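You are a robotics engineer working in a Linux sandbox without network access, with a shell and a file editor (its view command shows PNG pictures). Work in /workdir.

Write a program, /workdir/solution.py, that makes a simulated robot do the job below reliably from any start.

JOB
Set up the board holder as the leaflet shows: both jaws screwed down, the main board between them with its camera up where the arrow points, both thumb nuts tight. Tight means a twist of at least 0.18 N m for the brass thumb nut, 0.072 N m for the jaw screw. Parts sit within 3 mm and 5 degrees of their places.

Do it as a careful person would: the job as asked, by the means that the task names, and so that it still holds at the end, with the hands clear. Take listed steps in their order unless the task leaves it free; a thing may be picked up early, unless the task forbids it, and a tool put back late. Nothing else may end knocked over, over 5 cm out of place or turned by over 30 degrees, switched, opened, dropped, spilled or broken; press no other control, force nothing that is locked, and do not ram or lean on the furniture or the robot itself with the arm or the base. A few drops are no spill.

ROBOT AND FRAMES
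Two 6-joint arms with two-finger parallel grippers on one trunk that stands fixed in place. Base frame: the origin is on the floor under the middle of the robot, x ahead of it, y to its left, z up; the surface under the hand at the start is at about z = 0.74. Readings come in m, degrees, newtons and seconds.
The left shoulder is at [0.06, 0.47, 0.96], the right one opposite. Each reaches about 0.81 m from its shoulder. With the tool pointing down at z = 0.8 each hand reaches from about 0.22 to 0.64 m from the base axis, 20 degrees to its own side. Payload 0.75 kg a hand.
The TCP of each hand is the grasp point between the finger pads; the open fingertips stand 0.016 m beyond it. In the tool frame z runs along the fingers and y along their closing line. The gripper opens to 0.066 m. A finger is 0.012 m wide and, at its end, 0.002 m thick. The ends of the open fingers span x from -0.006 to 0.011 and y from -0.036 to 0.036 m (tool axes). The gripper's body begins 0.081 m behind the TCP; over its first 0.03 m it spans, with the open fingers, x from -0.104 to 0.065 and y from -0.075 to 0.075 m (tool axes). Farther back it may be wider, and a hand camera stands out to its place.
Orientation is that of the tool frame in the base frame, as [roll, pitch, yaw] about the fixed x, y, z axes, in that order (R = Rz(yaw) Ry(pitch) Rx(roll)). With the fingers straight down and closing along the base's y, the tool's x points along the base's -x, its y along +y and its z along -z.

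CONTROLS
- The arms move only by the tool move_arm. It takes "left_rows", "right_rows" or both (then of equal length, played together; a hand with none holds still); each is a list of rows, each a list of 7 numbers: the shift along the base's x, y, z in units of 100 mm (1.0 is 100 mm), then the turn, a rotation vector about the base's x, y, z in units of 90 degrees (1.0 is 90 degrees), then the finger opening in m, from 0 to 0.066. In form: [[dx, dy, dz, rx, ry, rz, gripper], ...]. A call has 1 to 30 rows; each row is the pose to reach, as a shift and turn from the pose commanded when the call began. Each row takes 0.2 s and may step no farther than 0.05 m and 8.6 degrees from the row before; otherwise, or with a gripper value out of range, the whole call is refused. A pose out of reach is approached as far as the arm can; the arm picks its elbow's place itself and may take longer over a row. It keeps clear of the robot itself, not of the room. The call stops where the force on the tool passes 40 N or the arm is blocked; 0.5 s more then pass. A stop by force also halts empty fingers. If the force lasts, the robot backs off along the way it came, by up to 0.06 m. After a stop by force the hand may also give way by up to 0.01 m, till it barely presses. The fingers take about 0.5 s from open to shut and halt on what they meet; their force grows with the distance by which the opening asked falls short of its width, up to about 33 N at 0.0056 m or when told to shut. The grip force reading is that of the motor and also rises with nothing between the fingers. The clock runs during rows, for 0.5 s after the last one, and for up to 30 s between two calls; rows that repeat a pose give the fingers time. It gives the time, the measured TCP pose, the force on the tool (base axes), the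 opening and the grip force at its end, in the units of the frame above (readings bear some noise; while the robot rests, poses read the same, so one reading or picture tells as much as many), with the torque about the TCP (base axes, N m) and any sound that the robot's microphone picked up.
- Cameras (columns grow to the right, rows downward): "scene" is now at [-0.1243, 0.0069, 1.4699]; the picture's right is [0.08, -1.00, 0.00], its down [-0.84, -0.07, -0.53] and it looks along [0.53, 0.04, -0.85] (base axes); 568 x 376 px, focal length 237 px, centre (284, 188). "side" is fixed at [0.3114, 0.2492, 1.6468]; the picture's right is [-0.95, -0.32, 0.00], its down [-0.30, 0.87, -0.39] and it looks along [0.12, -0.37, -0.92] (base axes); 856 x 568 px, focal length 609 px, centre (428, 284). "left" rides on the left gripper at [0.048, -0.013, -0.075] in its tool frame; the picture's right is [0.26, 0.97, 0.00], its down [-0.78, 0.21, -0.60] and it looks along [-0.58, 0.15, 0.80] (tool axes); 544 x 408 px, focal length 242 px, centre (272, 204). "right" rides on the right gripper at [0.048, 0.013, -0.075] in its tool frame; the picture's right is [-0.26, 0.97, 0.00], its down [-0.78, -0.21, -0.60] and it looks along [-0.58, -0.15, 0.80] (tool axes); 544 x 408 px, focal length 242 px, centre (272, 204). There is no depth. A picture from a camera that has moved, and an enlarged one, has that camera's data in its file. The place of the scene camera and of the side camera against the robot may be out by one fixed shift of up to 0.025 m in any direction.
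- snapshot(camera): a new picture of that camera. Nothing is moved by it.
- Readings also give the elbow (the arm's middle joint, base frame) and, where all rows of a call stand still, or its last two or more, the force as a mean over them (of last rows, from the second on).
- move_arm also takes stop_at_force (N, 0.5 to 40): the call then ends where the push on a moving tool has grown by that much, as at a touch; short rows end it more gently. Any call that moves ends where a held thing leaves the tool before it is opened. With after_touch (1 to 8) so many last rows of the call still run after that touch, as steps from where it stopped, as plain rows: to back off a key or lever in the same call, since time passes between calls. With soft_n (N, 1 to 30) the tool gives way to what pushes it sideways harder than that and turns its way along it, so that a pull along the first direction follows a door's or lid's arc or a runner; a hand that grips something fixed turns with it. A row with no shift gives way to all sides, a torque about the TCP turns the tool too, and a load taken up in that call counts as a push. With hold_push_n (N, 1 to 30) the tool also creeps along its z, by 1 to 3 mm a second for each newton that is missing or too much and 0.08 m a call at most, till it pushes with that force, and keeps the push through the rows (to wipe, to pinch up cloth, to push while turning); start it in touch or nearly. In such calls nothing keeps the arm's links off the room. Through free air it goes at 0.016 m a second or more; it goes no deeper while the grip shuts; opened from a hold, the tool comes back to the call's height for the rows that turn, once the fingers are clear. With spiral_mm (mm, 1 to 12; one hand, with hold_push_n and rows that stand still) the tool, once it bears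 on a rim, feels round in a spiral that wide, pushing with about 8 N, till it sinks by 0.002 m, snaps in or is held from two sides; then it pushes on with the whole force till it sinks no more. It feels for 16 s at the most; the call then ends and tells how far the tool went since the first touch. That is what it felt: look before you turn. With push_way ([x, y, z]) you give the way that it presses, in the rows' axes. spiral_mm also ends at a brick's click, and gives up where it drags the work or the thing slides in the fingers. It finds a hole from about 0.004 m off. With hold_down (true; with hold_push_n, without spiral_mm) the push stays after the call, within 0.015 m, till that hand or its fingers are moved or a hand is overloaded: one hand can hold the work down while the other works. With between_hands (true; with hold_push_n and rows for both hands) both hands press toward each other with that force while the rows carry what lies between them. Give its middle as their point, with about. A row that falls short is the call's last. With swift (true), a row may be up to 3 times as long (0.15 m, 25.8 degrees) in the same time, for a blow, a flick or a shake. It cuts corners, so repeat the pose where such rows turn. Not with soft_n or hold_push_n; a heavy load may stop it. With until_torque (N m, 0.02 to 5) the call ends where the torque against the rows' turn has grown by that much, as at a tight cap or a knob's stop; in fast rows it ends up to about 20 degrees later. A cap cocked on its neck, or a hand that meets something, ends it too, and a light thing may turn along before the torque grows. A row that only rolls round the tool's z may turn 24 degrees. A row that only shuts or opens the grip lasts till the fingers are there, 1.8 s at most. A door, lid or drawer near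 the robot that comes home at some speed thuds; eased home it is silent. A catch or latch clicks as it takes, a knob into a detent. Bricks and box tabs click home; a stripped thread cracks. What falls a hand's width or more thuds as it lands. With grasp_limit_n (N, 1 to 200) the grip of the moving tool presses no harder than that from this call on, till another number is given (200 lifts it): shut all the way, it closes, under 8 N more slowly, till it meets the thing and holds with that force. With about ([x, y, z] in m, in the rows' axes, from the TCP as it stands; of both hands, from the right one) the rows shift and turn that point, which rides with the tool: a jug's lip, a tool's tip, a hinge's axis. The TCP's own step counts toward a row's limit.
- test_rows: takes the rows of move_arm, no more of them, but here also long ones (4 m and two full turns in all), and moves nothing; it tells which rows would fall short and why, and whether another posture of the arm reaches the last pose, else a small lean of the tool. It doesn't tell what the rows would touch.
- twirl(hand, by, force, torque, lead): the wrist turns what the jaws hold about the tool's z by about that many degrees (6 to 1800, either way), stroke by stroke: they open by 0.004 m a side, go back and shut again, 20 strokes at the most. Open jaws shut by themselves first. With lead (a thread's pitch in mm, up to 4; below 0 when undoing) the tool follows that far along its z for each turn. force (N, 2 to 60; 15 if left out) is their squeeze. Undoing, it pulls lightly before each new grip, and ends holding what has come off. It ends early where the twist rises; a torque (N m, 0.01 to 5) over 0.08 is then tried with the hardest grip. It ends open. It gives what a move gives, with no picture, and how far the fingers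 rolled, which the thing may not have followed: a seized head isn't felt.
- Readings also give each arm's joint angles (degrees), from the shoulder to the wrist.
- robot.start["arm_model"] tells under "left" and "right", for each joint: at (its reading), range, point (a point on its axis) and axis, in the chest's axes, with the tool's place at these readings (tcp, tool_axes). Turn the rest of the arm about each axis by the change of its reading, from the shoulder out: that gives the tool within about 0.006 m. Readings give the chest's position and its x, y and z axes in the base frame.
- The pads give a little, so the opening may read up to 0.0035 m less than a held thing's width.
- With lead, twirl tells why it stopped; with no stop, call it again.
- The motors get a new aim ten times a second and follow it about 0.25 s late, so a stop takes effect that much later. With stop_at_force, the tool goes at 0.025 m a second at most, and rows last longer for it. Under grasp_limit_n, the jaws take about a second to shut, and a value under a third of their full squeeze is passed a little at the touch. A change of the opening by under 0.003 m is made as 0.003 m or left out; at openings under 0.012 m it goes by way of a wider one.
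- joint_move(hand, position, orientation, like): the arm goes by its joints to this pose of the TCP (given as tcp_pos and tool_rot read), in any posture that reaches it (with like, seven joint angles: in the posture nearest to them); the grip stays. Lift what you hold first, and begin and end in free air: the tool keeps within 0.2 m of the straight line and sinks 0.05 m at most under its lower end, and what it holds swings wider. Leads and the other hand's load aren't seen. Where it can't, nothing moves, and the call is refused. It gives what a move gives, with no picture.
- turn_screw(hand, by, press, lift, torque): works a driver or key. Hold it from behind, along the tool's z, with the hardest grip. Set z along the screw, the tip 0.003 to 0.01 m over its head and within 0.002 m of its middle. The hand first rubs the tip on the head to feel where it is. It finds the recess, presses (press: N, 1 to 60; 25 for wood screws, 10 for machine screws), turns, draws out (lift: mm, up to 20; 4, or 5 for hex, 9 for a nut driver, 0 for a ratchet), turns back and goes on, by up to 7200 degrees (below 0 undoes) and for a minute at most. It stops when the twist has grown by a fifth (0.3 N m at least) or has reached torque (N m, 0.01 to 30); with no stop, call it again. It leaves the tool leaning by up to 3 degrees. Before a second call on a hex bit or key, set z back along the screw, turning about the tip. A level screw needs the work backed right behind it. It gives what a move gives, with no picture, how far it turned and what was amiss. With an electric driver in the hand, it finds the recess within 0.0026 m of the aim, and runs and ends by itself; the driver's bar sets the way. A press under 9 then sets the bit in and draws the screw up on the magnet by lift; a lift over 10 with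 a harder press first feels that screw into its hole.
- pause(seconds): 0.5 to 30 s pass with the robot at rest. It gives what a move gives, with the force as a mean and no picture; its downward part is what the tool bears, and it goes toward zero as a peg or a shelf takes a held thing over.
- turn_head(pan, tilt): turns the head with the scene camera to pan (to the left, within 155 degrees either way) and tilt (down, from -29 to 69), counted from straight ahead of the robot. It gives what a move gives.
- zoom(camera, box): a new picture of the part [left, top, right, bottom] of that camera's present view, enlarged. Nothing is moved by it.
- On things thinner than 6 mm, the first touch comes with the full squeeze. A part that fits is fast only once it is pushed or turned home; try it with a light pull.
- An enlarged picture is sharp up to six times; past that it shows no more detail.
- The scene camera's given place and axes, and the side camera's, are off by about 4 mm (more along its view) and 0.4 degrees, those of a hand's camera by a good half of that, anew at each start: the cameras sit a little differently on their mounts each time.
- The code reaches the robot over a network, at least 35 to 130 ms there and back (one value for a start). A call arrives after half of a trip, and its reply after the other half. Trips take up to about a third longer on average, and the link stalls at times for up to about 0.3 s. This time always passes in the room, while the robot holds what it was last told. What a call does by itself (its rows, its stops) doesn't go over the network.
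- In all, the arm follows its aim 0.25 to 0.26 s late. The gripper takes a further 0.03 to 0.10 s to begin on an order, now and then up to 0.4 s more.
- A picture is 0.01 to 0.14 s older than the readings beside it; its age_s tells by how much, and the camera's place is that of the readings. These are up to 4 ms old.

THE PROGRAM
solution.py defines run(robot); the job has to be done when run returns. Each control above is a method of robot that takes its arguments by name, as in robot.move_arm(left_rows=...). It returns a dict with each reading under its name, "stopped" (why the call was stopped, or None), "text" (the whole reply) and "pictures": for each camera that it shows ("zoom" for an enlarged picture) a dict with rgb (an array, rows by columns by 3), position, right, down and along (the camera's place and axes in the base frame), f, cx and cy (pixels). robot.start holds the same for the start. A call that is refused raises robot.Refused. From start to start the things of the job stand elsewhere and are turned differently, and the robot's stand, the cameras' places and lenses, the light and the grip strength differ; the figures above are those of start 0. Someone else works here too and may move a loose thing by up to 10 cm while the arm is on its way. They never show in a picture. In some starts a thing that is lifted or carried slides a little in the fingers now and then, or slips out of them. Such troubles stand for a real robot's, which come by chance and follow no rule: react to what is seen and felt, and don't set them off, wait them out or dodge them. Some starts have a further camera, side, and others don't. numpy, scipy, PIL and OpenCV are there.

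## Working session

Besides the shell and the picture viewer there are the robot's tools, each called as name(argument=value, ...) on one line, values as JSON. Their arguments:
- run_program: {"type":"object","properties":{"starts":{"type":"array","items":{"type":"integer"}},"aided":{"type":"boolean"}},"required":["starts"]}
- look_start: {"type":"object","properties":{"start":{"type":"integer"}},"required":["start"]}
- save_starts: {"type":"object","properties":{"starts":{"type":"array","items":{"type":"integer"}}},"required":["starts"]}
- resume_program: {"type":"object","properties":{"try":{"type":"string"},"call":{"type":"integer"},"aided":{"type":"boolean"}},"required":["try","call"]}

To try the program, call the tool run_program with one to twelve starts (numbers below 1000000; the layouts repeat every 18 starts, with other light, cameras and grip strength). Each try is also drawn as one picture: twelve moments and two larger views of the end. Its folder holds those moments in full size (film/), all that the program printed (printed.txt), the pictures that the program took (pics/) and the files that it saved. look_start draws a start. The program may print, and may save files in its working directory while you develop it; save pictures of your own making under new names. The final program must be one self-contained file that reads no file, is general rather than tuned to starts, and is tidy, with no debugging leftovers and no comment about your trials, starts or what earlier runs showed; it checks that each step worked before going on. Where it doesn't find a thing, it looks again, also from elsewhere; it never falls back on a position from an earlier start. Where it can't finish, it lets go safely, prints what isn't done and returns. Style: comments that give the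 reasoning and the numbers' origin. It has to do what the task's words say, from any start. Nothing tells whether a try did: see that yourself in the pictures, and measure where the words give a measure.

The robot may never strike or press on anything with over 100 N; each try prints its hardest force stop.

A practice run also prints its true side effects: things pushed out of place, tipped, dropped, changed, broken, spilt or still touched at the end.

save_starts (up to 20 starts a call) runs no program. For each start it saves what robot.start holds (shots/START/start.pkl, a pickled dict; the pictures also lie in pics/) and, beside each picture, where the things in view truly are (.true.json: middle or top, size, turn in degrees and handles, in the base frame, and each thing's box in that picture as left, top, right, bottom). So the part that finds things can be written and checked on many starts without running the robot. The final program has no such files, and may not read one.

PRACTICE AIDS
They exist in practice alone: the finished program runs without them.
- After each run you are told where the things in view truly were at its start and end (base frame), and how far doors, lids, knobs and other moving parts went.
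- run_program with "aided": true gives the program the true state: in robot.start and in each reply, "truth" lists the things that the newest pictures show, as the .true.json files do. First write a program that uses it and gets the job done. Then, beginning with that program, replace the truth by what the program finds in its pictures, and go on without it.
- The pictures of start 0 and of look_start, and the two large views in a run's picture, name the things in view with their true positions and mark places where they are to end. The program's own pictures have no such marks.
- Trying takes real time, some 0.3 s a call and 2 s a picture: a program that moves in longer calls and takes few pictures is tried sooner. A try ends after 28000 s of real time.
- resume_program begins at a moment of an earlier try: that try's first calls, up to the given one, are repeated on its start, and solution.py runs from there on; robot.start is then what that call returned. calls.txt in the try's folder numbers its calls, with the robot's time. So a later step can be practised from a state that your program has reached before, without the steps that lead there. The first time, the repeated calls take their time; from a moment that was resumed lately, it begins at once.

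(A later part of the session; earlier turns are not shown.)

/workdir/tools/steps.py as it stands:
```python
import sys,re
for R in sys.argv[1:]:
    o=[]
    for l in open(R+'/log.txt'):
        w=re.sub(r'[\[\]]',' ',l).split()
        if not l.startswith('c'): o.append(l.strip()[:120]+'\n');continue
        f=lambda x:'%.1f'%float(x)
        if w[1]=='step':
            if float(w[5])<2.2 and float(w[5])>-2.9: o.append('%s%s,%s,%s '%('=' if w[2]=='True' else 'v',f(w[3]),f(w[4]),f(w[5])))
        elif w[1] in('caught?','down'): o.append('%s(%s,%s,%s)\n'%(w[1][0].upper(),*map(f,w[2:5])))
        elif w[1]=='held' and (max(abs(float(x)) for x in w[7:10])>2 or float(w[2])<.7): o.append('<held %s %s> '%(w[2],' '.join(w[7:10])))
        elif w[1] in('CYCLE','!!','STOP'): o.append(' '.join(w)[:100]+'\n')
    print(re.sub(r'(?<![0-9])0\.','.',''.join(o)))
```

View /tmp/a.png

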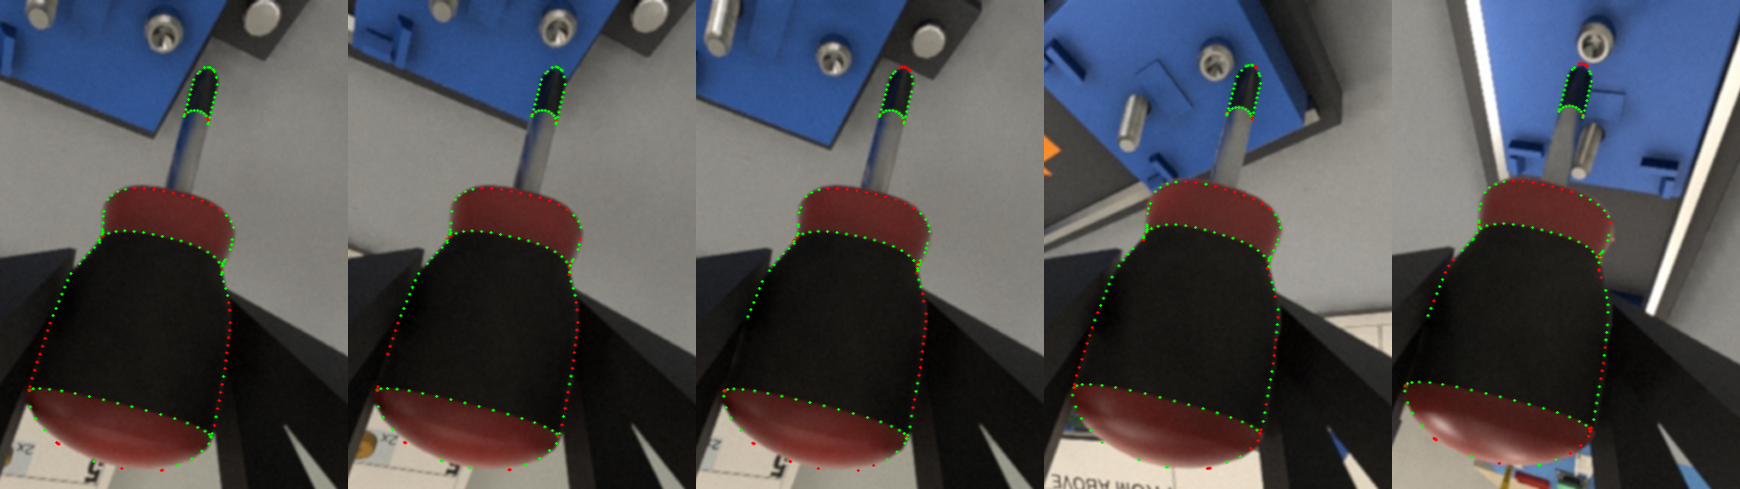

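```bash
cd /workdir; wc src/*; cat hook.py; cat probe.py
```

```text
   141    566   4163 src/a_geom.py
   246   1716  12342 src/b_edges.py
   153   1174   8135 src/c_parts.py
   240   1642  12602 src/d_arm.py
   116    665   5504 src/e_bench.py
   301   2387  18295 src/f_survey.py
   289   2555  17753 src/g_plan.py
   442   2899  23323 src/h_hands.py
   202   1117   9675 src/i_job.py
  2130  14721 111792 total
"""development logging and checkpoints around the source parts"""
exec(open('/workdir/dev.py').read())
import traceback
_n=[0];_log=open('log.txt','w');_t0=time.time();_calls=[0,0.0]
def _fmt(w):
    if isinstance(w,np.ndarray) and w.shape==(6,): w=w*[1,1,1,57.3,57.3,57.3]
    if isinstance(w,np.ndarray): return '['+' '.join('%.2f'%x if abs(w).max()<.9 else '%.1f'%x for x in w.ravel())+']'
    if isinstance(w,(float,np.floating)): return '%.2f'%w
    if isinstance(w,(list,tuple)): return '('+' '.join(map(_fmt,w))+')'
    return str(w)[:300]
def _note(self,*words,view=None,things=()):
    if words[0]=='survey': words=('survey',' '.join('%s(%d,%d,%d)'%(n[-3:],*p) for n,p in words[1]))
    line=' '.join(map(_fmt,words))
    if view is not None:
        _n[0]+=1;line+=' #%d'%_n[0]
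        im=draw(view,[(t.shape,inv(view.camera)@p,self.hiders(view,t)) for t,p in things],text='%d %s'%(_n[0],words[0]))
        Image.fromarray(im).save('d%03d.jpg'%_n[0],quality=88)
    _log.write('c%d %s\n'%(_calls[0],line));_log.flush()
Planner.note=_note
_call=Bench.call
def call(self,control,**a):
    r=_call(self,control,**a);_calls[0]+=1;_calls[1]=r.get('clock',_calls[1]);globals()['LAST']=r
    if r.get('stopped') and 'torque' not in r['stopped']: _note(self,'STOP',r['stopped'])
    if 'truth' in r: globals()['TRUTH']=r['truth']
    return r
Bench.call=call
_reg=Bench.register
def register(self,view,span=0):
    old=view.arm.pose;g=_reg(self,view,span);self.note('reg',view.arm.side[0],g,gap(view.arm.pose,old),HL(view.arm.pose),**({} if g else dict(view=view,things=[(self.holder,self.holder.pose)])));return g
Bench.register=register
def _save(self,name,args):
    dump('ck%d_%s.pkl'%(_calls[0],name),(self,name,args,_calls[0]),self.robot)
def _wrap(name):
    f=getattr(Job,name)
    def g(self,*a,**k):
        self.note('==',name,*[x.side if isinstance(x,Arm) else x.shape.name if isinstance(x,Thing) else x.name if isinstance(x,Shape) else HL(a[1].pose@x.pose) if isinstance(x,Grasp) else x.pose[:3,3] if isinstance(x,Seat) else x for x in a],'t=%d/%d'%(_calls[1],time.time()-_t0))
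        if name in('mount','put','tighten'): _save(self,name,a)
        try: return f(self,*a,**k)
        except Trouble as e: self.note('!!',name,e);raise
    setattr(Job,name,g)
for _m in('mount','pick','put','tighten','calibrate','sits','scan'): _wrap(_m)
_run=run
def run(robot):
    try:
        if robot.start.get('clock',1)==0: _run(robot)
        else:
            path=open('/workdir/resume.txt').read().strip()
            job,name,args,_calls[0]=undump(path,robot)
            if os.path.exists('/workdir/probe.py'):
                exec(open('/workdir/probe.py').read(),globals());probe(job,*args)
            else:
                if name=='tighten': job.tighten(*args);job.todo.pop(0)
                job.finish()
    except BaseException: s=traceback.format_exc();_log.write(s);print(s[-350:])
    _log.write('end t=%d/%d\n'%(_calls[1],time.time()-_t0));_log.flush()
_drive=Arm.drive;_moves=open('moves.txt','w')
def drive(self,angles,grips=None,pressing=False,**o):
    q0,g0,l0=self.q,self.goal,self.lag
    r=_drive(self,angles,grips,pressing,**o)
    _moves.write(json.dumps([_calls[0],self.side,bool(pressing),bool(r['stopped']),len(angles),bool(self.held)]+[np.round(deg(v),3).tolist() for v in(q0,g0,l0,self.goal,self.lag,self.q,self.play(self.q))]+[self.twist])+'\n');_moves.flush()
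    return r
Arm.drive=drive
if os.path.exists('/workdir/steps.py'): exec(open('/workdir/steps.py').read())
def probe(job,*args):
    job.origins={};job.doubts=[];job.mishaps=[]
    things=job.look_round(DRIVER);seat=job.seat(DRIVER,-1)
    thing,arm,grasp,alias,to=job.plan(things,seat);job.note('g',grasps(DRIVER).index(grasp),P6(thing.pose))
    thing.pose=aliases(DRIVER,thing.pose)[alias];job.approach(arm,thing,grasp);job.pick(arm,thing,grasp)
    c,axis,a,b=job.stance(arm,thing,arm.hold,seat);job.note('stance',c,deg(tilt_of(axis)),deg(a),deg(b))
    out=[]
    for k,(h,z,back,side) in enumerate(((a,20,0,0),(a,8,0,0),(a,6,8,10),((a+b)/2,6,0,0),(b,6,0,0))):
        T=lifted(axis@flat(0,0,0,h)@shift(-back,side)@inv(arm.hold),z)
        job.travel(arm,T) if k==0 else arm.follow([lifted(axis@flat(0,0,0,x)@inv(arm.hold),10) for x in np.linspace(last,h,12)]+[T]);last=h
        v=job.picture(arm);job.register(v);job.note('full',view=v,things=[(job.holder,job.holder.pose)])
        v=job.picture(arm,carry(thing.pose,UP*25),110);job.inspect(arm,v);out.append((v.camera,v.f,v.c,v.rgb,thing.pose))
        v=job.picture(None,carry(thing.pose,UP*25),110);job.note('head',view=v,things=[(thing,thing.pose)])
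    dump('ck%d_x.pkl'%_calls[0],(job,'x',(),_calls[0]),job.robot);pickle.dump(out,open('views.pkl','wb'))
```

```bash
cd /workdir; cat src/a_geom.py src/b_edges.py src/c_parts.py
```

```text
import functools

import cv2
import numpy as np
from scipy.spatial import ConvexHull
from scipy.spatial.transform import Rotation

# ----------------------------------------------------------------------------------------------
# Geometry. Lengths are in mm throughout, angles in radians unless a name says degrees.
# ----------------------------------------------------------------------------------------------

UP = np.array([0.0, 0.0, 1.0])
rad, deg, norm = np.radians, np.degrees, np.linalg.norm


class Trouble(Exception):
    """A step went wrong."""


def unit(v):
    return np.asarray(v, float) / (norm(v, axis=-1, keepdims=True) + 1e-12)


def exp(w):
    return cv2.Rodrigues(np.asarray(w, float))[0]


def log(R):
    return Rotation.from_matrix(R).as_rotvec()


def frame(R=np.eye(3), p=(0, 0, 0)):
    T = np.eye(4)
    T[:3, :3], T[:3, 3] = R, p
    return T


def shift(x=0.0, y=0.0, z=0.0):
    return frame(p=(x, y, z))


def flat(x, y, z, yaw):
    return frame(exp(UP * yaw), (x, y, z))


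def lifted(T, mm):
    return shift(z=mm) @ T


def inv(T):
    return frame(T[:3, :3].T, -T[:3, :3].T @ T[:3, 3])


def carry(T, P):
    return np.asarray(P, float) @ T[:3, :3].T + T[:3, 3]


def yaw_of(T):
    return np.arctan2(T[1, 0], T[0, 0])


def tilt_of(T):
    return np.arccos(np.clip(T[2, 2], -1, 1))


def wrap(a, period=2 * np.pi):
    return (a + period / 2) % period - period / 2


def nudge(T, d):
    """T shifted by d[:3] and turned about its own origin by d[3:], both in the outer axes."""
    return frame(exp(d[3:]) @ T[:3, :3], T[:3, 3] + d[:3])


def swung(T, turn, point):
    """T turned by a rotation vector about a point, both in the outer axes."""
    return frame(exp(turn), point) @ shift(*-np.asarray(point)) @ T


def gap(A, B):
    """The nudge that takes B to A."""
    return np.r_[A[:3, 3] - B[:3, 3], log(A[:3, :3] @ B[:3, :3].T)]


def about(a, b):
    """Turns a small nudge told about the point a into the same one told about b."""
    M = np.eye(6)
    M[:3, 3:] = np.cross(np.eye(3), b - a).T
    return M


def ring(x, y, z, r, n=12):
    a = np.arange(n) * 2 * np.pi / n
    return np.c_[x + r * np.cos(a), y + r * np.sin(a), np.full(n, float(z))]


def corners(xs, ys, zs):
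    return np.array([[x, y, z] for x in xs for y in ys for z in zs], float)


class Solid:
    """A convex body, for telling what it hides and how near something comes to it."""

    def __init__(self, points):
        self.points = np.asarray(points, float)
        self.planes = np.unique(ConvexHull(self.points).equations.round(5), axis=0)
        self.middle = self.points.mean(0)
        self.radius = norm(self.points - self.middle, axis=1).max()

    def cloud(self):
        """Points along its edges, 5 mm apart at most."""
        pairs = {tuple(sorted(face[[i, i - 1]])) for face in ConvexHull(self.points).simplices for i in range(3)}
        return np.vstack([np.linspace(*self.points[[a, b]], int(norm(self.points[a] - self.points[b]) / 5) + 2)
                          for a, b in pairs])

    def hides(self, eye, P, grow):
        a = self.planes[:, :3] @ eye + self.planes[:, 3] - grow
        b = P @ self.planes[:, :3].T + self.planes[:, 3] - grow
        t = a / np.where(np.abs(a - b) < 1e-9, 1e-9, a - b)
        enter = np.where((a > 0) & (b <= 0), t, 0).max(1)
        leave = np.where((a <= 0) & (b > 0), t, 1).min(1)
        return (enter < leave) & ~((a > 0) & (b > 0)).any(1)

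    def distance(self, P):
        return (P @ self.planes[:, :3].T + self.planes[:, 3]).max(-1)


def lowest(solids, T):
    return min(carry(T, solid.points)[:, 2].min() for solid in solids)


def clearance(solids, A, others, B, enough=15.0):
    """The least distance between two sets of solids at the poses A and B, up to enough."""
    M, least = inv(B) @ A, enough
    for a in solids:
        middle = carry(M, a.middle)
        for b in others:
            if norm(middle - b.middle) - b.radius - a.radius < least and b.distance(middle) - a.radius < least:
                least = min(least, b.distance(carry(M, a.cloud)).min(), a.distance(carry(inv(M), b.cloud)).min())
    return least


# ----------------------------------------------------------------------------------------------
# Pictures, and fitting the edges of a known shape to them
# ----------------------------------------------------------------------------------------------

ANY, DARK, LIGHT, BLUE, GREEN, WARM, BARE = range(7)   # what an edge has on its inner side


def tints(rgb):
    """How strongly each kind shows; ratios, so that shade and brightness hardly count."""
    r, g, b = rgb[..., 0], rgb[..., 1], rgb[..., 2]
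    total = r + g + b + 20
    light, blue, green = 0.5 * np.log(total), (b - r) / total, (2 * g - r - b) / total
    return np.stack([0 * total, -light, light, blue, green, -blue, -green], -1)


class View:
    """A picture with its camera. Points are given in the camera's axes (right, down, along)."""

    def __init__(self, picture):
        self.rgb = cv2.GaussianBlur(picture["rgb"].astype(np.float32), (0, 0), 0.7)
        self.f, self.c = picture["f"], np.array([picture["cx"], picture["cy"]], float)
        axes = np.array([picture[k] for k in ("right", "down", "along")]).T
        self.told = frame(Rotation.from_matrix(axes).as_matrix(), np.array(picture["position"]) * 1000)
        self.size = np.array(self.rgb.shape[1::-1])
        self.blockers = []   # (solid, its pose in the camera, margin): what is known to be in the way
        self.arm = None

    @property
    def camera(self):
        return self.arm.pose @ self.arm.eye if self.arm else self.told

    def pixel(self, P):
        return self.c + self.f * P[..., :2] / np.maximum(P[..., 2:], 1.0)

    def ray(self, uv):
        xy = (np.asarray(uv, float) - self.c) / self.f
        return np.concatenate([xy, np.ones_like(xy[..., :1])], -1)

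    def colour(self, uv):
        uv = (uv - 0.5).astype(np.float32)
        return cv2.remap(self.rgb, uv[..., 0], uv[..., 1], cv2.INTER_LINEAR, borderMode=cv2.BORDER_REPLICATE)

    def shows(self, P, others=()):
        uv = self.pixel(P)
        ok = (P[:, 2] > 10) & (uv > 4).all(1) & (uv < self.size - 4).all(1)
        for solid, pose, margin in [*self.blockers, *others]:
            back = inv(pose)
            ok[ok] = ~solid.hides(back[:3, 3], carry(back, P[ok]), margin)
        return ok


class Shape:
    """Edge samples of a part. Each has a place, a tangent, a way out of the part and a kind, and
    counts where its first face looks toward the eye and (for an outline) its second looks away."""

    def __init__(self, name="", spacing=2.0, rough=0.25):
        self.name, self.spacing, self.rough = name, spacing, rough   # between samples; how far edges may stray
        self.rows, self.posts, self.skins, self.solids, self.table = [], [], [], [], None

    def radius(self):
        return self.solids[0].radius

    def add(self, P, tangent, out, kind, front=UP, back=(0, 0, 0)):
        parts = [np.broadcast_to(np.asarray(v, float), P.shape) for v in (P, tangent, out, front, back)]
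        self.rows.append(np.c_[np.hstack(parts), np.full(len(P), kind)])
        self.table = None

    def line(self, a, b, out, kind, front=UP, back=(0, 0, 0), n=None):
        a, b = np.asarray(a, float), np.asarray(b, float)
        n = n or max(2, round(norm(b - a) / self.spacing))
        self.add(a + np.outer((np.arange(n) + 1) / (n + 1), b - a), unit(b - a), out, kind, front, back)

    def patch(self, xy, z, kind):
        """A flat mark, its corners given anticlockwise."""
        P = np.c_[np.asarray(xy, float), np.full(len(xy), float(z))]
        for a, b in zip(P, np.roll(P, -1, 0)):
            self.line(a, b, np.cross(unit(b - a), UP), kind)

    def circle(self, x, y, z, r, kind, n=16, front=UP):
        out = ring(0, 0, 0, 1, n)
        self.add(out * r + (x, y, z), np.cross(UP, out), out, kind, front)

    def rim(self, z, r, face, kind, crease=None, n=24):
        """Where a round part's side meets its top (face 1) or its underside (face -1)."""
        out, end = ring(0, 0, 0, 1, n), UP * face
        P, along = out * r + UP * z, np.cross(UP, out)
        self.add(P, along, out + end, kind, end, out)
        self.add(P, along, out + end, kind, out, end)
        if crease is not None:
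            self.add(P, along, out, crease, unit(out - 0.15 * end))

    def box(self, xs, ys, zs, kind, crease=ANY, inset=0.0, foot=True):
        """An upright box: its outline, and with crease the top's edges over the sides in view."""
        self.solids.append(Solid(corners(xs, ys, zs)))
        xy = np.array([[xs[0], ys[0], 0], [xs[1], ys[0], 0], [xs[1], ys[1], 0], [xs[0], ys[1], 0]], float)
        low, high = UP * zs[0], UP * zs[1]
        for a, b in zip(xy, np.roll(xy, -1, 0)):
            along = unit(b - a)
            out, p, q = np.cross(along, UP), a + along * inset, b - along * inset
            self.line(p + high, q + high, out, kind, UP, out)
            if foot:
                self.line(p + low, q + low, out - UP, kind, out)
            if crease is not None:
                self.line(p + high, q + high, out, crease, unit(out - 0.15 * UP))
            if zs[1] - zs[0] > 8 and not inset:
                self.line(b + low, b + high, out + along, kind, out, along)
                self.line(b + low, b + high, out + along, kind, along, out)

    def post(self, x, y, r, z0, z1, kind, n=5, solid=True):
        """An upright cylinder, whose flanks depend on where it is seen from."""
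        self.posts.append((x, y, r, np.linspace(z0, z1, n + 2)[1:-1], kind))
        if solid:
            self.solids.append(Solid(np.r_[ring(x, y, z0, r), ring(x, y, z1, r)]))

    def skin(self, P, kinds):
        """A smooth body, as rings of points from its foot up, with a kind for each ring."""
        out = unit(np.cross(np.roll(P, -1, 1) - np.roll(P, 1, 1), np.gradient(P, axis=0)))
        self.skins.append((P, out, np.repeat(kinds[:, None], P.shape[1], 1)))
        return out

    def samples(self, eye):
        if self.table is None:
            self.table = np.vstack(self.rows) if self.rows else np.zeros((0, 16))
        S = self.table
        look = unit(eye - S[:, :3])
        S = S[((S[:, 9:12] * look).sum(1) > 0.02) & ((S[:, 12:15] * look).sum(1) <= 0)]
        rows = [S[:, [0, 1, 2, 3, 4, 5, 6, 7, 8, 15]]]
        for x, y, r, zs, kind in self.posts:
            to = (eye - (x, y, 0)) * (1, 1, 0)
            c = r / max(norm(to), 1e-6)
            for side in (-1, 1) if c < 0.5 else ():
                out = unit(to) * c + side * np.cross(UP, unit(to)) * np.sqrt(1 - c * c)
                rows.append([[x + r * out[0], y + r * out[1], z, *UP, *out, kind] for z in zs])
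        for P, out, kinds in self.skins:   # the outline is the border of what faces the eye
            look = unit(eye - P)
            faces = np.pad((out * look).sum(-1) > 0, ((1, 1), (0, 0)), "edge")
            at = faces[1:-1] & ~(faces[2:] & faces[:-2] & np.roll(faces, 1, 1)[1:-1] & np.roll(faces, -1, 1)[1:-1])
            rows.append(np.c_[P[at], np.cross(out, look)[at], out[at], kinds[at]])
        S = np.vstack(rows)
        for solid in self.solids:
            S = S[~solid.hides(eye, S[:, :3], -0.35)]
        return S


def find_edges(view, shape, pose, reach, others=()):
    """For each sample in view, the three best edges within reach pixels across it."""
    S = shape.samples(inv(pose)[:3, 3])
    S = S[view.shows(carry(pose, S[:, :3]), others)]
    if len(S) < 6:
        return None
    uv = view.pixel(carry(pose, S[:, :3]))
    along = unit(view.pixel(carry(pose, S[:, :3] + 0.1 * S[:, 3:6])) - uv)
    across = np.c_[along[:, 1], -along[:, 0]]
    outward = view.pixel(carry(pose, S[:, :3] + 0.1 * S[:, 6:9])) - uv
    across *= np.where((across * outward).sum(1) < 0, -1, 1)[:, None]
    s = np.arange(-reach - 3, reach + 3.01, 0.5)
    line = uv[:, None] + s[:, None] * across[:, None]
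    colours = sum(view.colour(line + k * along[:, None]) for k in (-1, 0, 1)) / 3
    step = norm(colours[:, 8:-4] - colours[:, 4:-8], axis=2)
    kind = S[:, 9].astype(int)
    tint = tints(colours)[np.arange(len(S)), :, kind]
    fall = tint[:, 1:-11] - tint[:, 11:-1]
    fitting = np.where(kind[:, None] == ANY, 1.0, np.clip(fall / 0.12, 0, 1))
    left, mid, right = step[:, :-2], step[:, 1:-1], step[:, 2:]
    score = np.where((mid > left) & (mid >= right) & (mid > 7), np.sqrt(mid) * fitting[:, 1:-1], 0)
    place = s[7:-7] + 0.25 * (left - right) / np.minimum(left - 2 * mid + right, -1e-6)
    best = np.argsort(-score, 1)[:, :3]
    score, place = np.take_along_axis(score, best, 1), np.take_along_axis(place, best, 1)
    place[(score < 0.45 * score[:, :1]) | (score < 1.5)] = 1e3
    return S, across, (across * uv).sum(1)[:, None] + place


def misfit(view, pose, found):
    """How far each sample lies from its nearest edge, and how a nudge of the pose changes that."""
    S, across, edges = found
    P = carry(pose, S[:, :3])
    off = edges - (across * view.pixel(P)).sum(1)[:, None]
    off = off[np.arange(len(S)), np.abs(off).argmin(1)]
    G = view.f / P[:, 2:] * np.c_[across, -(across * P[:, :2]).sum(1) / P[:, 2]]
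    return off, np.c_[G, np.cross(P - pose[:3, 3], G)]


class Fit:
    """A part's pose in a camera, the information of that pose, and the share of edges that agree."""

    def __init__(self, pose, info=np.zeros((6, 6)), share=0.0, count=0):
        self.pose, self.info, self.share, self.count = pose, info, share, count

    def worth(self):
        return self.share * self.count


def fit(view, shape, pose, reaches=(10, 5, 3, 2), prior=None, others=()):
    """Pulls the shape onto the picture's edges. The prior is a pose and its information."""
    mean, firm = prior or (pose, spread(30, 0.5))
    grain = max(1.0, shape.rough * view.f / norm(pose[:3, 3]))   # in pixels
    for reach in np.maximum(reaches, 2 * grain).round():
        found = find_edges(view, shape, pose, reach, others)
        if found is None:
            return Fit(pose)
        for width in np.maximum(1.5 * grain, reach * np.array([1.3, 1.0, 0.8, 0.6])):
            off, J = misfit(view, pose, found)
            # Neighbouring samples err together, so each counts for less than its own scatter says.
            weight = np.clip(1 - (off / width) ** 2, 0, 1) ** 2 / max(0.8 * grain, width / 6) ** 2
            info = J.T @ (J * weight[:, None])
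            pose = nudge(pose, np.linalg.solve(info + firm, J.T @ (weight * off) + firm @ gap(mean, pose)))
    agree = np.abs(misfit(view, pose, found)[0]) < grain
    return Fit(pose, info, agree.mean(), int(agree.sum()))


def spread(mm, turn, R=np.eye(3)):
    """The information of a pose that is uncertain by so much along and about the axes of R."""
    B = np.kron(np.eye(2), R)
    return B @ np.diag(1 / np.r_[np.broadcast_to(mm, 3), np.broadcast_to(turn, 3)] ** 2) @ B.T


def seek(view, shape, pose, span, prior=None, others=(), tries=3):
    """Fits a shape that may lie up to span pixels from where it is expected."""
    small = cv2.GaussianBlur(tints(view.rgb).astype(np.float32), (0, 0), 2.5)
    gy, gx = np.gradient(small, axis=(0, 1))
    steps = np.arange(-span, span + 1, 3.0)
    moves = np.stack(np.meshgrid(steps, steps), -1).reshape(-1, 2)
    guesses = []
    for roll in rad([-4, 0, 4]):
        turned = nudge(pose, np.r_[0, 0, 0, unit(pose[:3, 3]) * roll])
        found = find_edges(view, shape, turned, 2, others)
        if found is None:
            continue
        S, across = found[0][::2], found[1][::2]
        uv = view.pixel(carry(turned, S[:, :3]))
        at = np.clip((uv + moves[:, None]).astype(int), 0, view.size - 1)
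        kind = S[:, 9].astype(int)
        pick = (at[..., 1], at[..., 0], np.where(kind == ANY, LIGHT, kind))
        fall = -(gx[pick] * across[:, 0] + gy[pick] * across[:, 1])
        score = np.clip(np.where(kind == ANY, 0.5 * np.abs(fall), fall), -0.005, 0.025).sum(1)
        for _ in range(tries):
            k, middle = score.argmax(), uv.mean(0)
            swing = np.cross(unit(view.ray(middle)), unit(view.ray(middle + moves[k])))
            guesses.append((score[k], frame(exp(swing)) @ turned))
            score[norm(moves - moves[k], axis=1) < 9] = -1e9
    guesses.sort(key=lambda g: -g[0])
    fits = [fit(view, shape, g, (12, 8, 5, 3, 2), prior, others) for _, g in guesses[:tries + 2]]
    return max(fits, key=lambda f: f.count, default=Fit(pose))
# ----------------------------------------------------------------------------------------------
# The parts and the gripper, measured in close-ups. Each part stands on its own z = 0.
# ----------------------------------------------------------------------------------------------

TABLE = 740.0                  # height of the bench, from the task
PLATE, JAW_HIGH = 13.8, 12.0   # top of the holder's plate; thickness of a jaw
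STUD_X, STUD_TOP, HOLE_X = 60.0, 41.0, 88.0
JAW_X = 69.0                   # a seated jaw's middle; its holes lie 9 inward and 19 outward of that
DECK = PLATE + JAW_HIGH        # what the board, the nuts and the screws' heads come to lie on
BRACKET = 4.0                  # height of the jaws' brackets
NUT_R, NUT_HIGH, NUT_START = 14.0, 13.0, 33.0   # it slides down its stud that far before it bites
SHANK, HEAD, SHANK_R, HEAD_R = 18.0, 4.0, 2.5, 4.5
BLOCK_HIGH, BLOCK_X, BLOCK_SEAT = 16.0, 18.0, 4.4   # the screws' tips stand that high in their block
REST_HIGH = 11.0               # a white block that the board may lie on or lean against
TIP = np.array([2.5, 0.0, 16.0])   # midway between the fingertips, in the tool frame


def holder_shape():
    """The bolted base, with x along its arrow."""
    s = Shape("holder")
    s.solids.append(Solid(corners((-104, 104), (-45, 45), (0, PLATE))))
    for k in (1, -1):
        side, end = np.array([0, k, 0]), np.array([k, 0, 0])
        # The plate's far edge counts only from over 33 degrees up; lower, the rail hides it.
        for y, z, *edge in ((44.9, PLATE, side, DARK, unit(UP + 0.65 * side), side),
                            (44.9, 0, side - UP, DARK, side), (36.65, 17.8, side, LIGHT),
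                            (32.4, 17.8, -side, LIGHT, UP, -side)):
            s.line((-97, k * y, z), (97, k * y, z), *edge, n=50)
        for y0, y1 in ((-45, -14), (14, 45)):
            s.line((k * 103.9, y0, PLATE), (k * 103.9, y1, PLATE), end, DARK, UP, end)
            s.line((k * 103.9, y0, 0), (k * 103.9, y1, 0), end - UP, DARK, end)
        s.solids.append(Solid(corners((-100, 100), (k * 32, k * 36.6), (PLATE, 17.8))))
        s.circle(k * HOLE_X, 0, PLATE, 2.72, DARK)
        s.post(k * STUD_X, 0, 3, PLATE + 2, STUD_TOP - 2, LIGHT, 8)
        s.circle(k * STUD_X, 0, STUD_TOP, 2, ANY, 10)
        s.box(sorted((k * 103, k * 126)), (-12, 12), (0, 3), DARK, crease=None, foot=False, inset=2)
        s.circle(k * 116, 0, 6.4, 4.55, LIGHT)
    s.patch([(-13.6, -4.6), (0, -4.6), (0, -11), (13.85, 0), (0, 11), (0, 4.6), (-13.6, 4.6)], 14.1, WARM)
    s.patch([(82, -44.5), (98.7, -40.9), (82, -37.3)], 14.1, WARM)
    return s


def jaw_shape():
    """A jaw, with x from its brackets toward its screw hole."""
    s = Shape("jaw", 1.5)
    s.box((-29, 29), (-30, 30), (0, JAW_HIGH), BLUE)
    s.circle(STUD_X - JAW_X, 0, JAW_HIGH, 3.5, DARK, 20)
    s.circle(HOLE_X - JAW_X, 0, JAW_HIGH, 2.9, DARK, 20)
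    for k in (1, -1):
        s.solids.append(Solid(corners((-26.5, -15), (k * 15.5, k * 27), (JAW_HIGH, JAW_HIGH + BRACKET))))
    return s


def board_shape():
    """The main board, with x toward its camera: the sheet, two shields, camera, chip and socket."""
    s = Shape("board", 1.5)
    s.box((-50, 50), (-22, 22), (0, 1), GREEN, crease=None, inset=3)
    for xs, ys, top, kind in (((-30, -8), (-16, 16), 2.4, BARE), ((-4, 14), (-1, 17), 2.4, BARE),
                              ((22, 38), (-8, 8), 4.2, DARK), ((-3, 9), (-17, -6), 1.8, DARK),
                              ((-41, -35), (-12, 12), 1.5, DARK)):
        s.box(xs, ys, (1, top), kind, crease=None, foot=kind == DARK)
    return s


def nut_shape():
    s = Shape("thumb nut", rough=0.5)
    # The knurl's ribs reach the full radius; the rims average 0.42 less.
    s.rim(NUT_HIGH, NUT_R - 0.42, 1, WARM, ANY, 56)
    s.rim(0, NUT_R - 0.42, -1, WARM, None, 56)
    s.post(0, 0, NUT_R - 0.1, 0, NUT_HIGH, WARM, 6)
    s.circle(0, 0, NUT_HIGH, 3.28, ANY, 12)
    return s


def screw_shape():
    """A screw, standing on its tip. Bright steel mirrors its surroundings, so any edge counts."""
    s = Shape("screw", rough=0.15)
    s.post(0, 0, SHANK_R, 0.5, SHANK, ANY, 16)
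    s.post(0, 0, HEAD_R, SHANK, SHANK + HEAD - 1, ANY, 3)
    s.rim(SHANK, HEAD_R, -1, ANY, None, 20)
    s.circle(0, 0, SHANK + HEAD - 1, HEAD_R, ANY, 20)   # the foot of the chamfer
    s.circle(0, 0, SHANK + HEAD, 3.65, ANY, 20)         # the flat top, round the recess
    s.circle(0, 0, SHANK + HEAD, 2.87, ANY, 20)
    s.rim(0.3, SHANK_R - 0.2, -1, ANY, None, 12)
    return s


def block_shape():
    s = Shape("block", 1.5)
    s.box((-35, 35), (-14, 14), (0, BLOCK_HIGH), LIGHT, foot=False)
    return s


def driver_shape():
    """The stubby driver, standing on its tip: a black point, and a black handle with a red collar and
    cap, whose section is a rounded square. The bright shaft between them shows no edges."""
    s, circle = Shape("driver", rough=0.45), ring(0, 0, 0, 1, 48)
    square = circle / norm(circle, 2.7, 1, True) * (0.96, 1, 0)
    point = [0, 1.5, 4, 15.5], [0.9, 2.05, 2.95, 2.95]   # heights and half widths
    handle = ([42.9, 44, 46.3, 48.5, 52, 56.4, 60.4, 64.4, 74.4, 85.4, 88.4, 91.4, 93.9, 95.4],
              [9, 12.8, 13.9, 13.3, 12.6, 13.3, 15.1, 16.3, 17, 17.1, 16.7, 14.1, 10, 2.7])
    for section, profile, joints, kinds in ((square, handle, (54.8, 87), (WARM, DARK, WARM)),
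                                            (circle[::2], point, (15.5,), (DARK,))):
        zs = np.unique([*joints, *np.arange(profile[0][0], profile[0][-1] + 0.1, 1.5)])
        P = np.interp(zs, *profile)[:, None, None] * section + zs[:, None, None] * UP
        out = s.skin(P, np.array(kinds)[np.searchsorted(joints, zs)])
        for k, way in zip(np.searchsorted(zs, joints), (UP, -UP)):   # where one colour meets the next
            s.add(P[k], np.cross(UP, out[k]), way, kinds[0], out[k])
    for section, profile, rings in ((square[::4], handle, (56, 66, 87, 93.5)), (square[::6], handle, (44, 56)),
                                    (circle[::8], point, (1.5, 44))):
        s.solids.append(Solid(np.vstack([np.interp(z, *profile) * section + UP * z for z in rings])))
    s.radius = 55.0   # so that close-ups take in the point
    return s


def finger_corners(k, opening, z):
    """Section of a finger at z, down to 26 behind its tip. The pads toe in by 5.8 degrees."""
    t = (TIP[2] - z) / 26
    xs, ys = (-2.5 - 9.45 * t, 7.5 + 4.65 * t), opening / 2 + np.array([-0.2 + 2.65 * t, 1.5 + 12.55 * t])
    return np.array([[xs[i], k * ys[j], z] for i, j in ((0, 0), (1, 0), (1, 1), (0, 1))])


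def fingers_shape(opening):
    s = Shape()
    for k in (1, -1):
        tip, root = finger_corners(k, opening, TIP[2]), finger_corners(k, opening, -10)
        faces = unit(np.cross(np.roll(tip, -1, 0) - tip, root - tip))
        faces *= np.sign(((tip - np.r_[tip, root].mean(0)) * faces).sum(1))[:, None]
        for i in range(4):
            a, b = faces[i], faces[i - 1]
            s.line(tip[i], root[i], a + b, DARK, a, b, n=24)
            s.line(tip[i], root[i], a + b, DARK, b, a, n=24)
            s.line(tip[i], tip[(i + 1) % 4], UP + a, DARK, a, UP, n=3 if i % 2 else 10)
        s.solids.append(Solid(np.r_[tip, root]))
    return s


@functools.lru_cache(None)
def gripper(opening):
    """Fingers with their roots, rail, motor and the two camera housings, in the tool frame."""
    solids = []
    for k in (1, -1):
        ys = k * (opening / 2 + np.array([4.5, 26.5]))
        solids.append(Solid(np.r_[finger_corners(k, opening, TIP[2]), finger_corners(k, opening, -28)]))
        solids.append(Solid(np.r_[finger_corners(k, opening, -26), corners((-28, 24), ys, (-36, -50)),
                                  corners((-20, 20), ys, (-72,))]))
    return solids + [Solid(corners(*box)) for box in (
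        ((-24, 24), (-75, 75), (-98, -72)), ((-32, 32), (-30, 30), (-200, -98)),
        ((45, 65), (-24, 24), (-90, -68)), ((-104, -50), (-24, 24), (-125, -81)))]


HOLDER, JAW, BOARD, NUT, SCREW, BLOCK, DRIVER = (make() for make in (
    holder_shape, jaw_shape, board_shape, nut_shape, screw_shape, block_shape, driver_shape))
```

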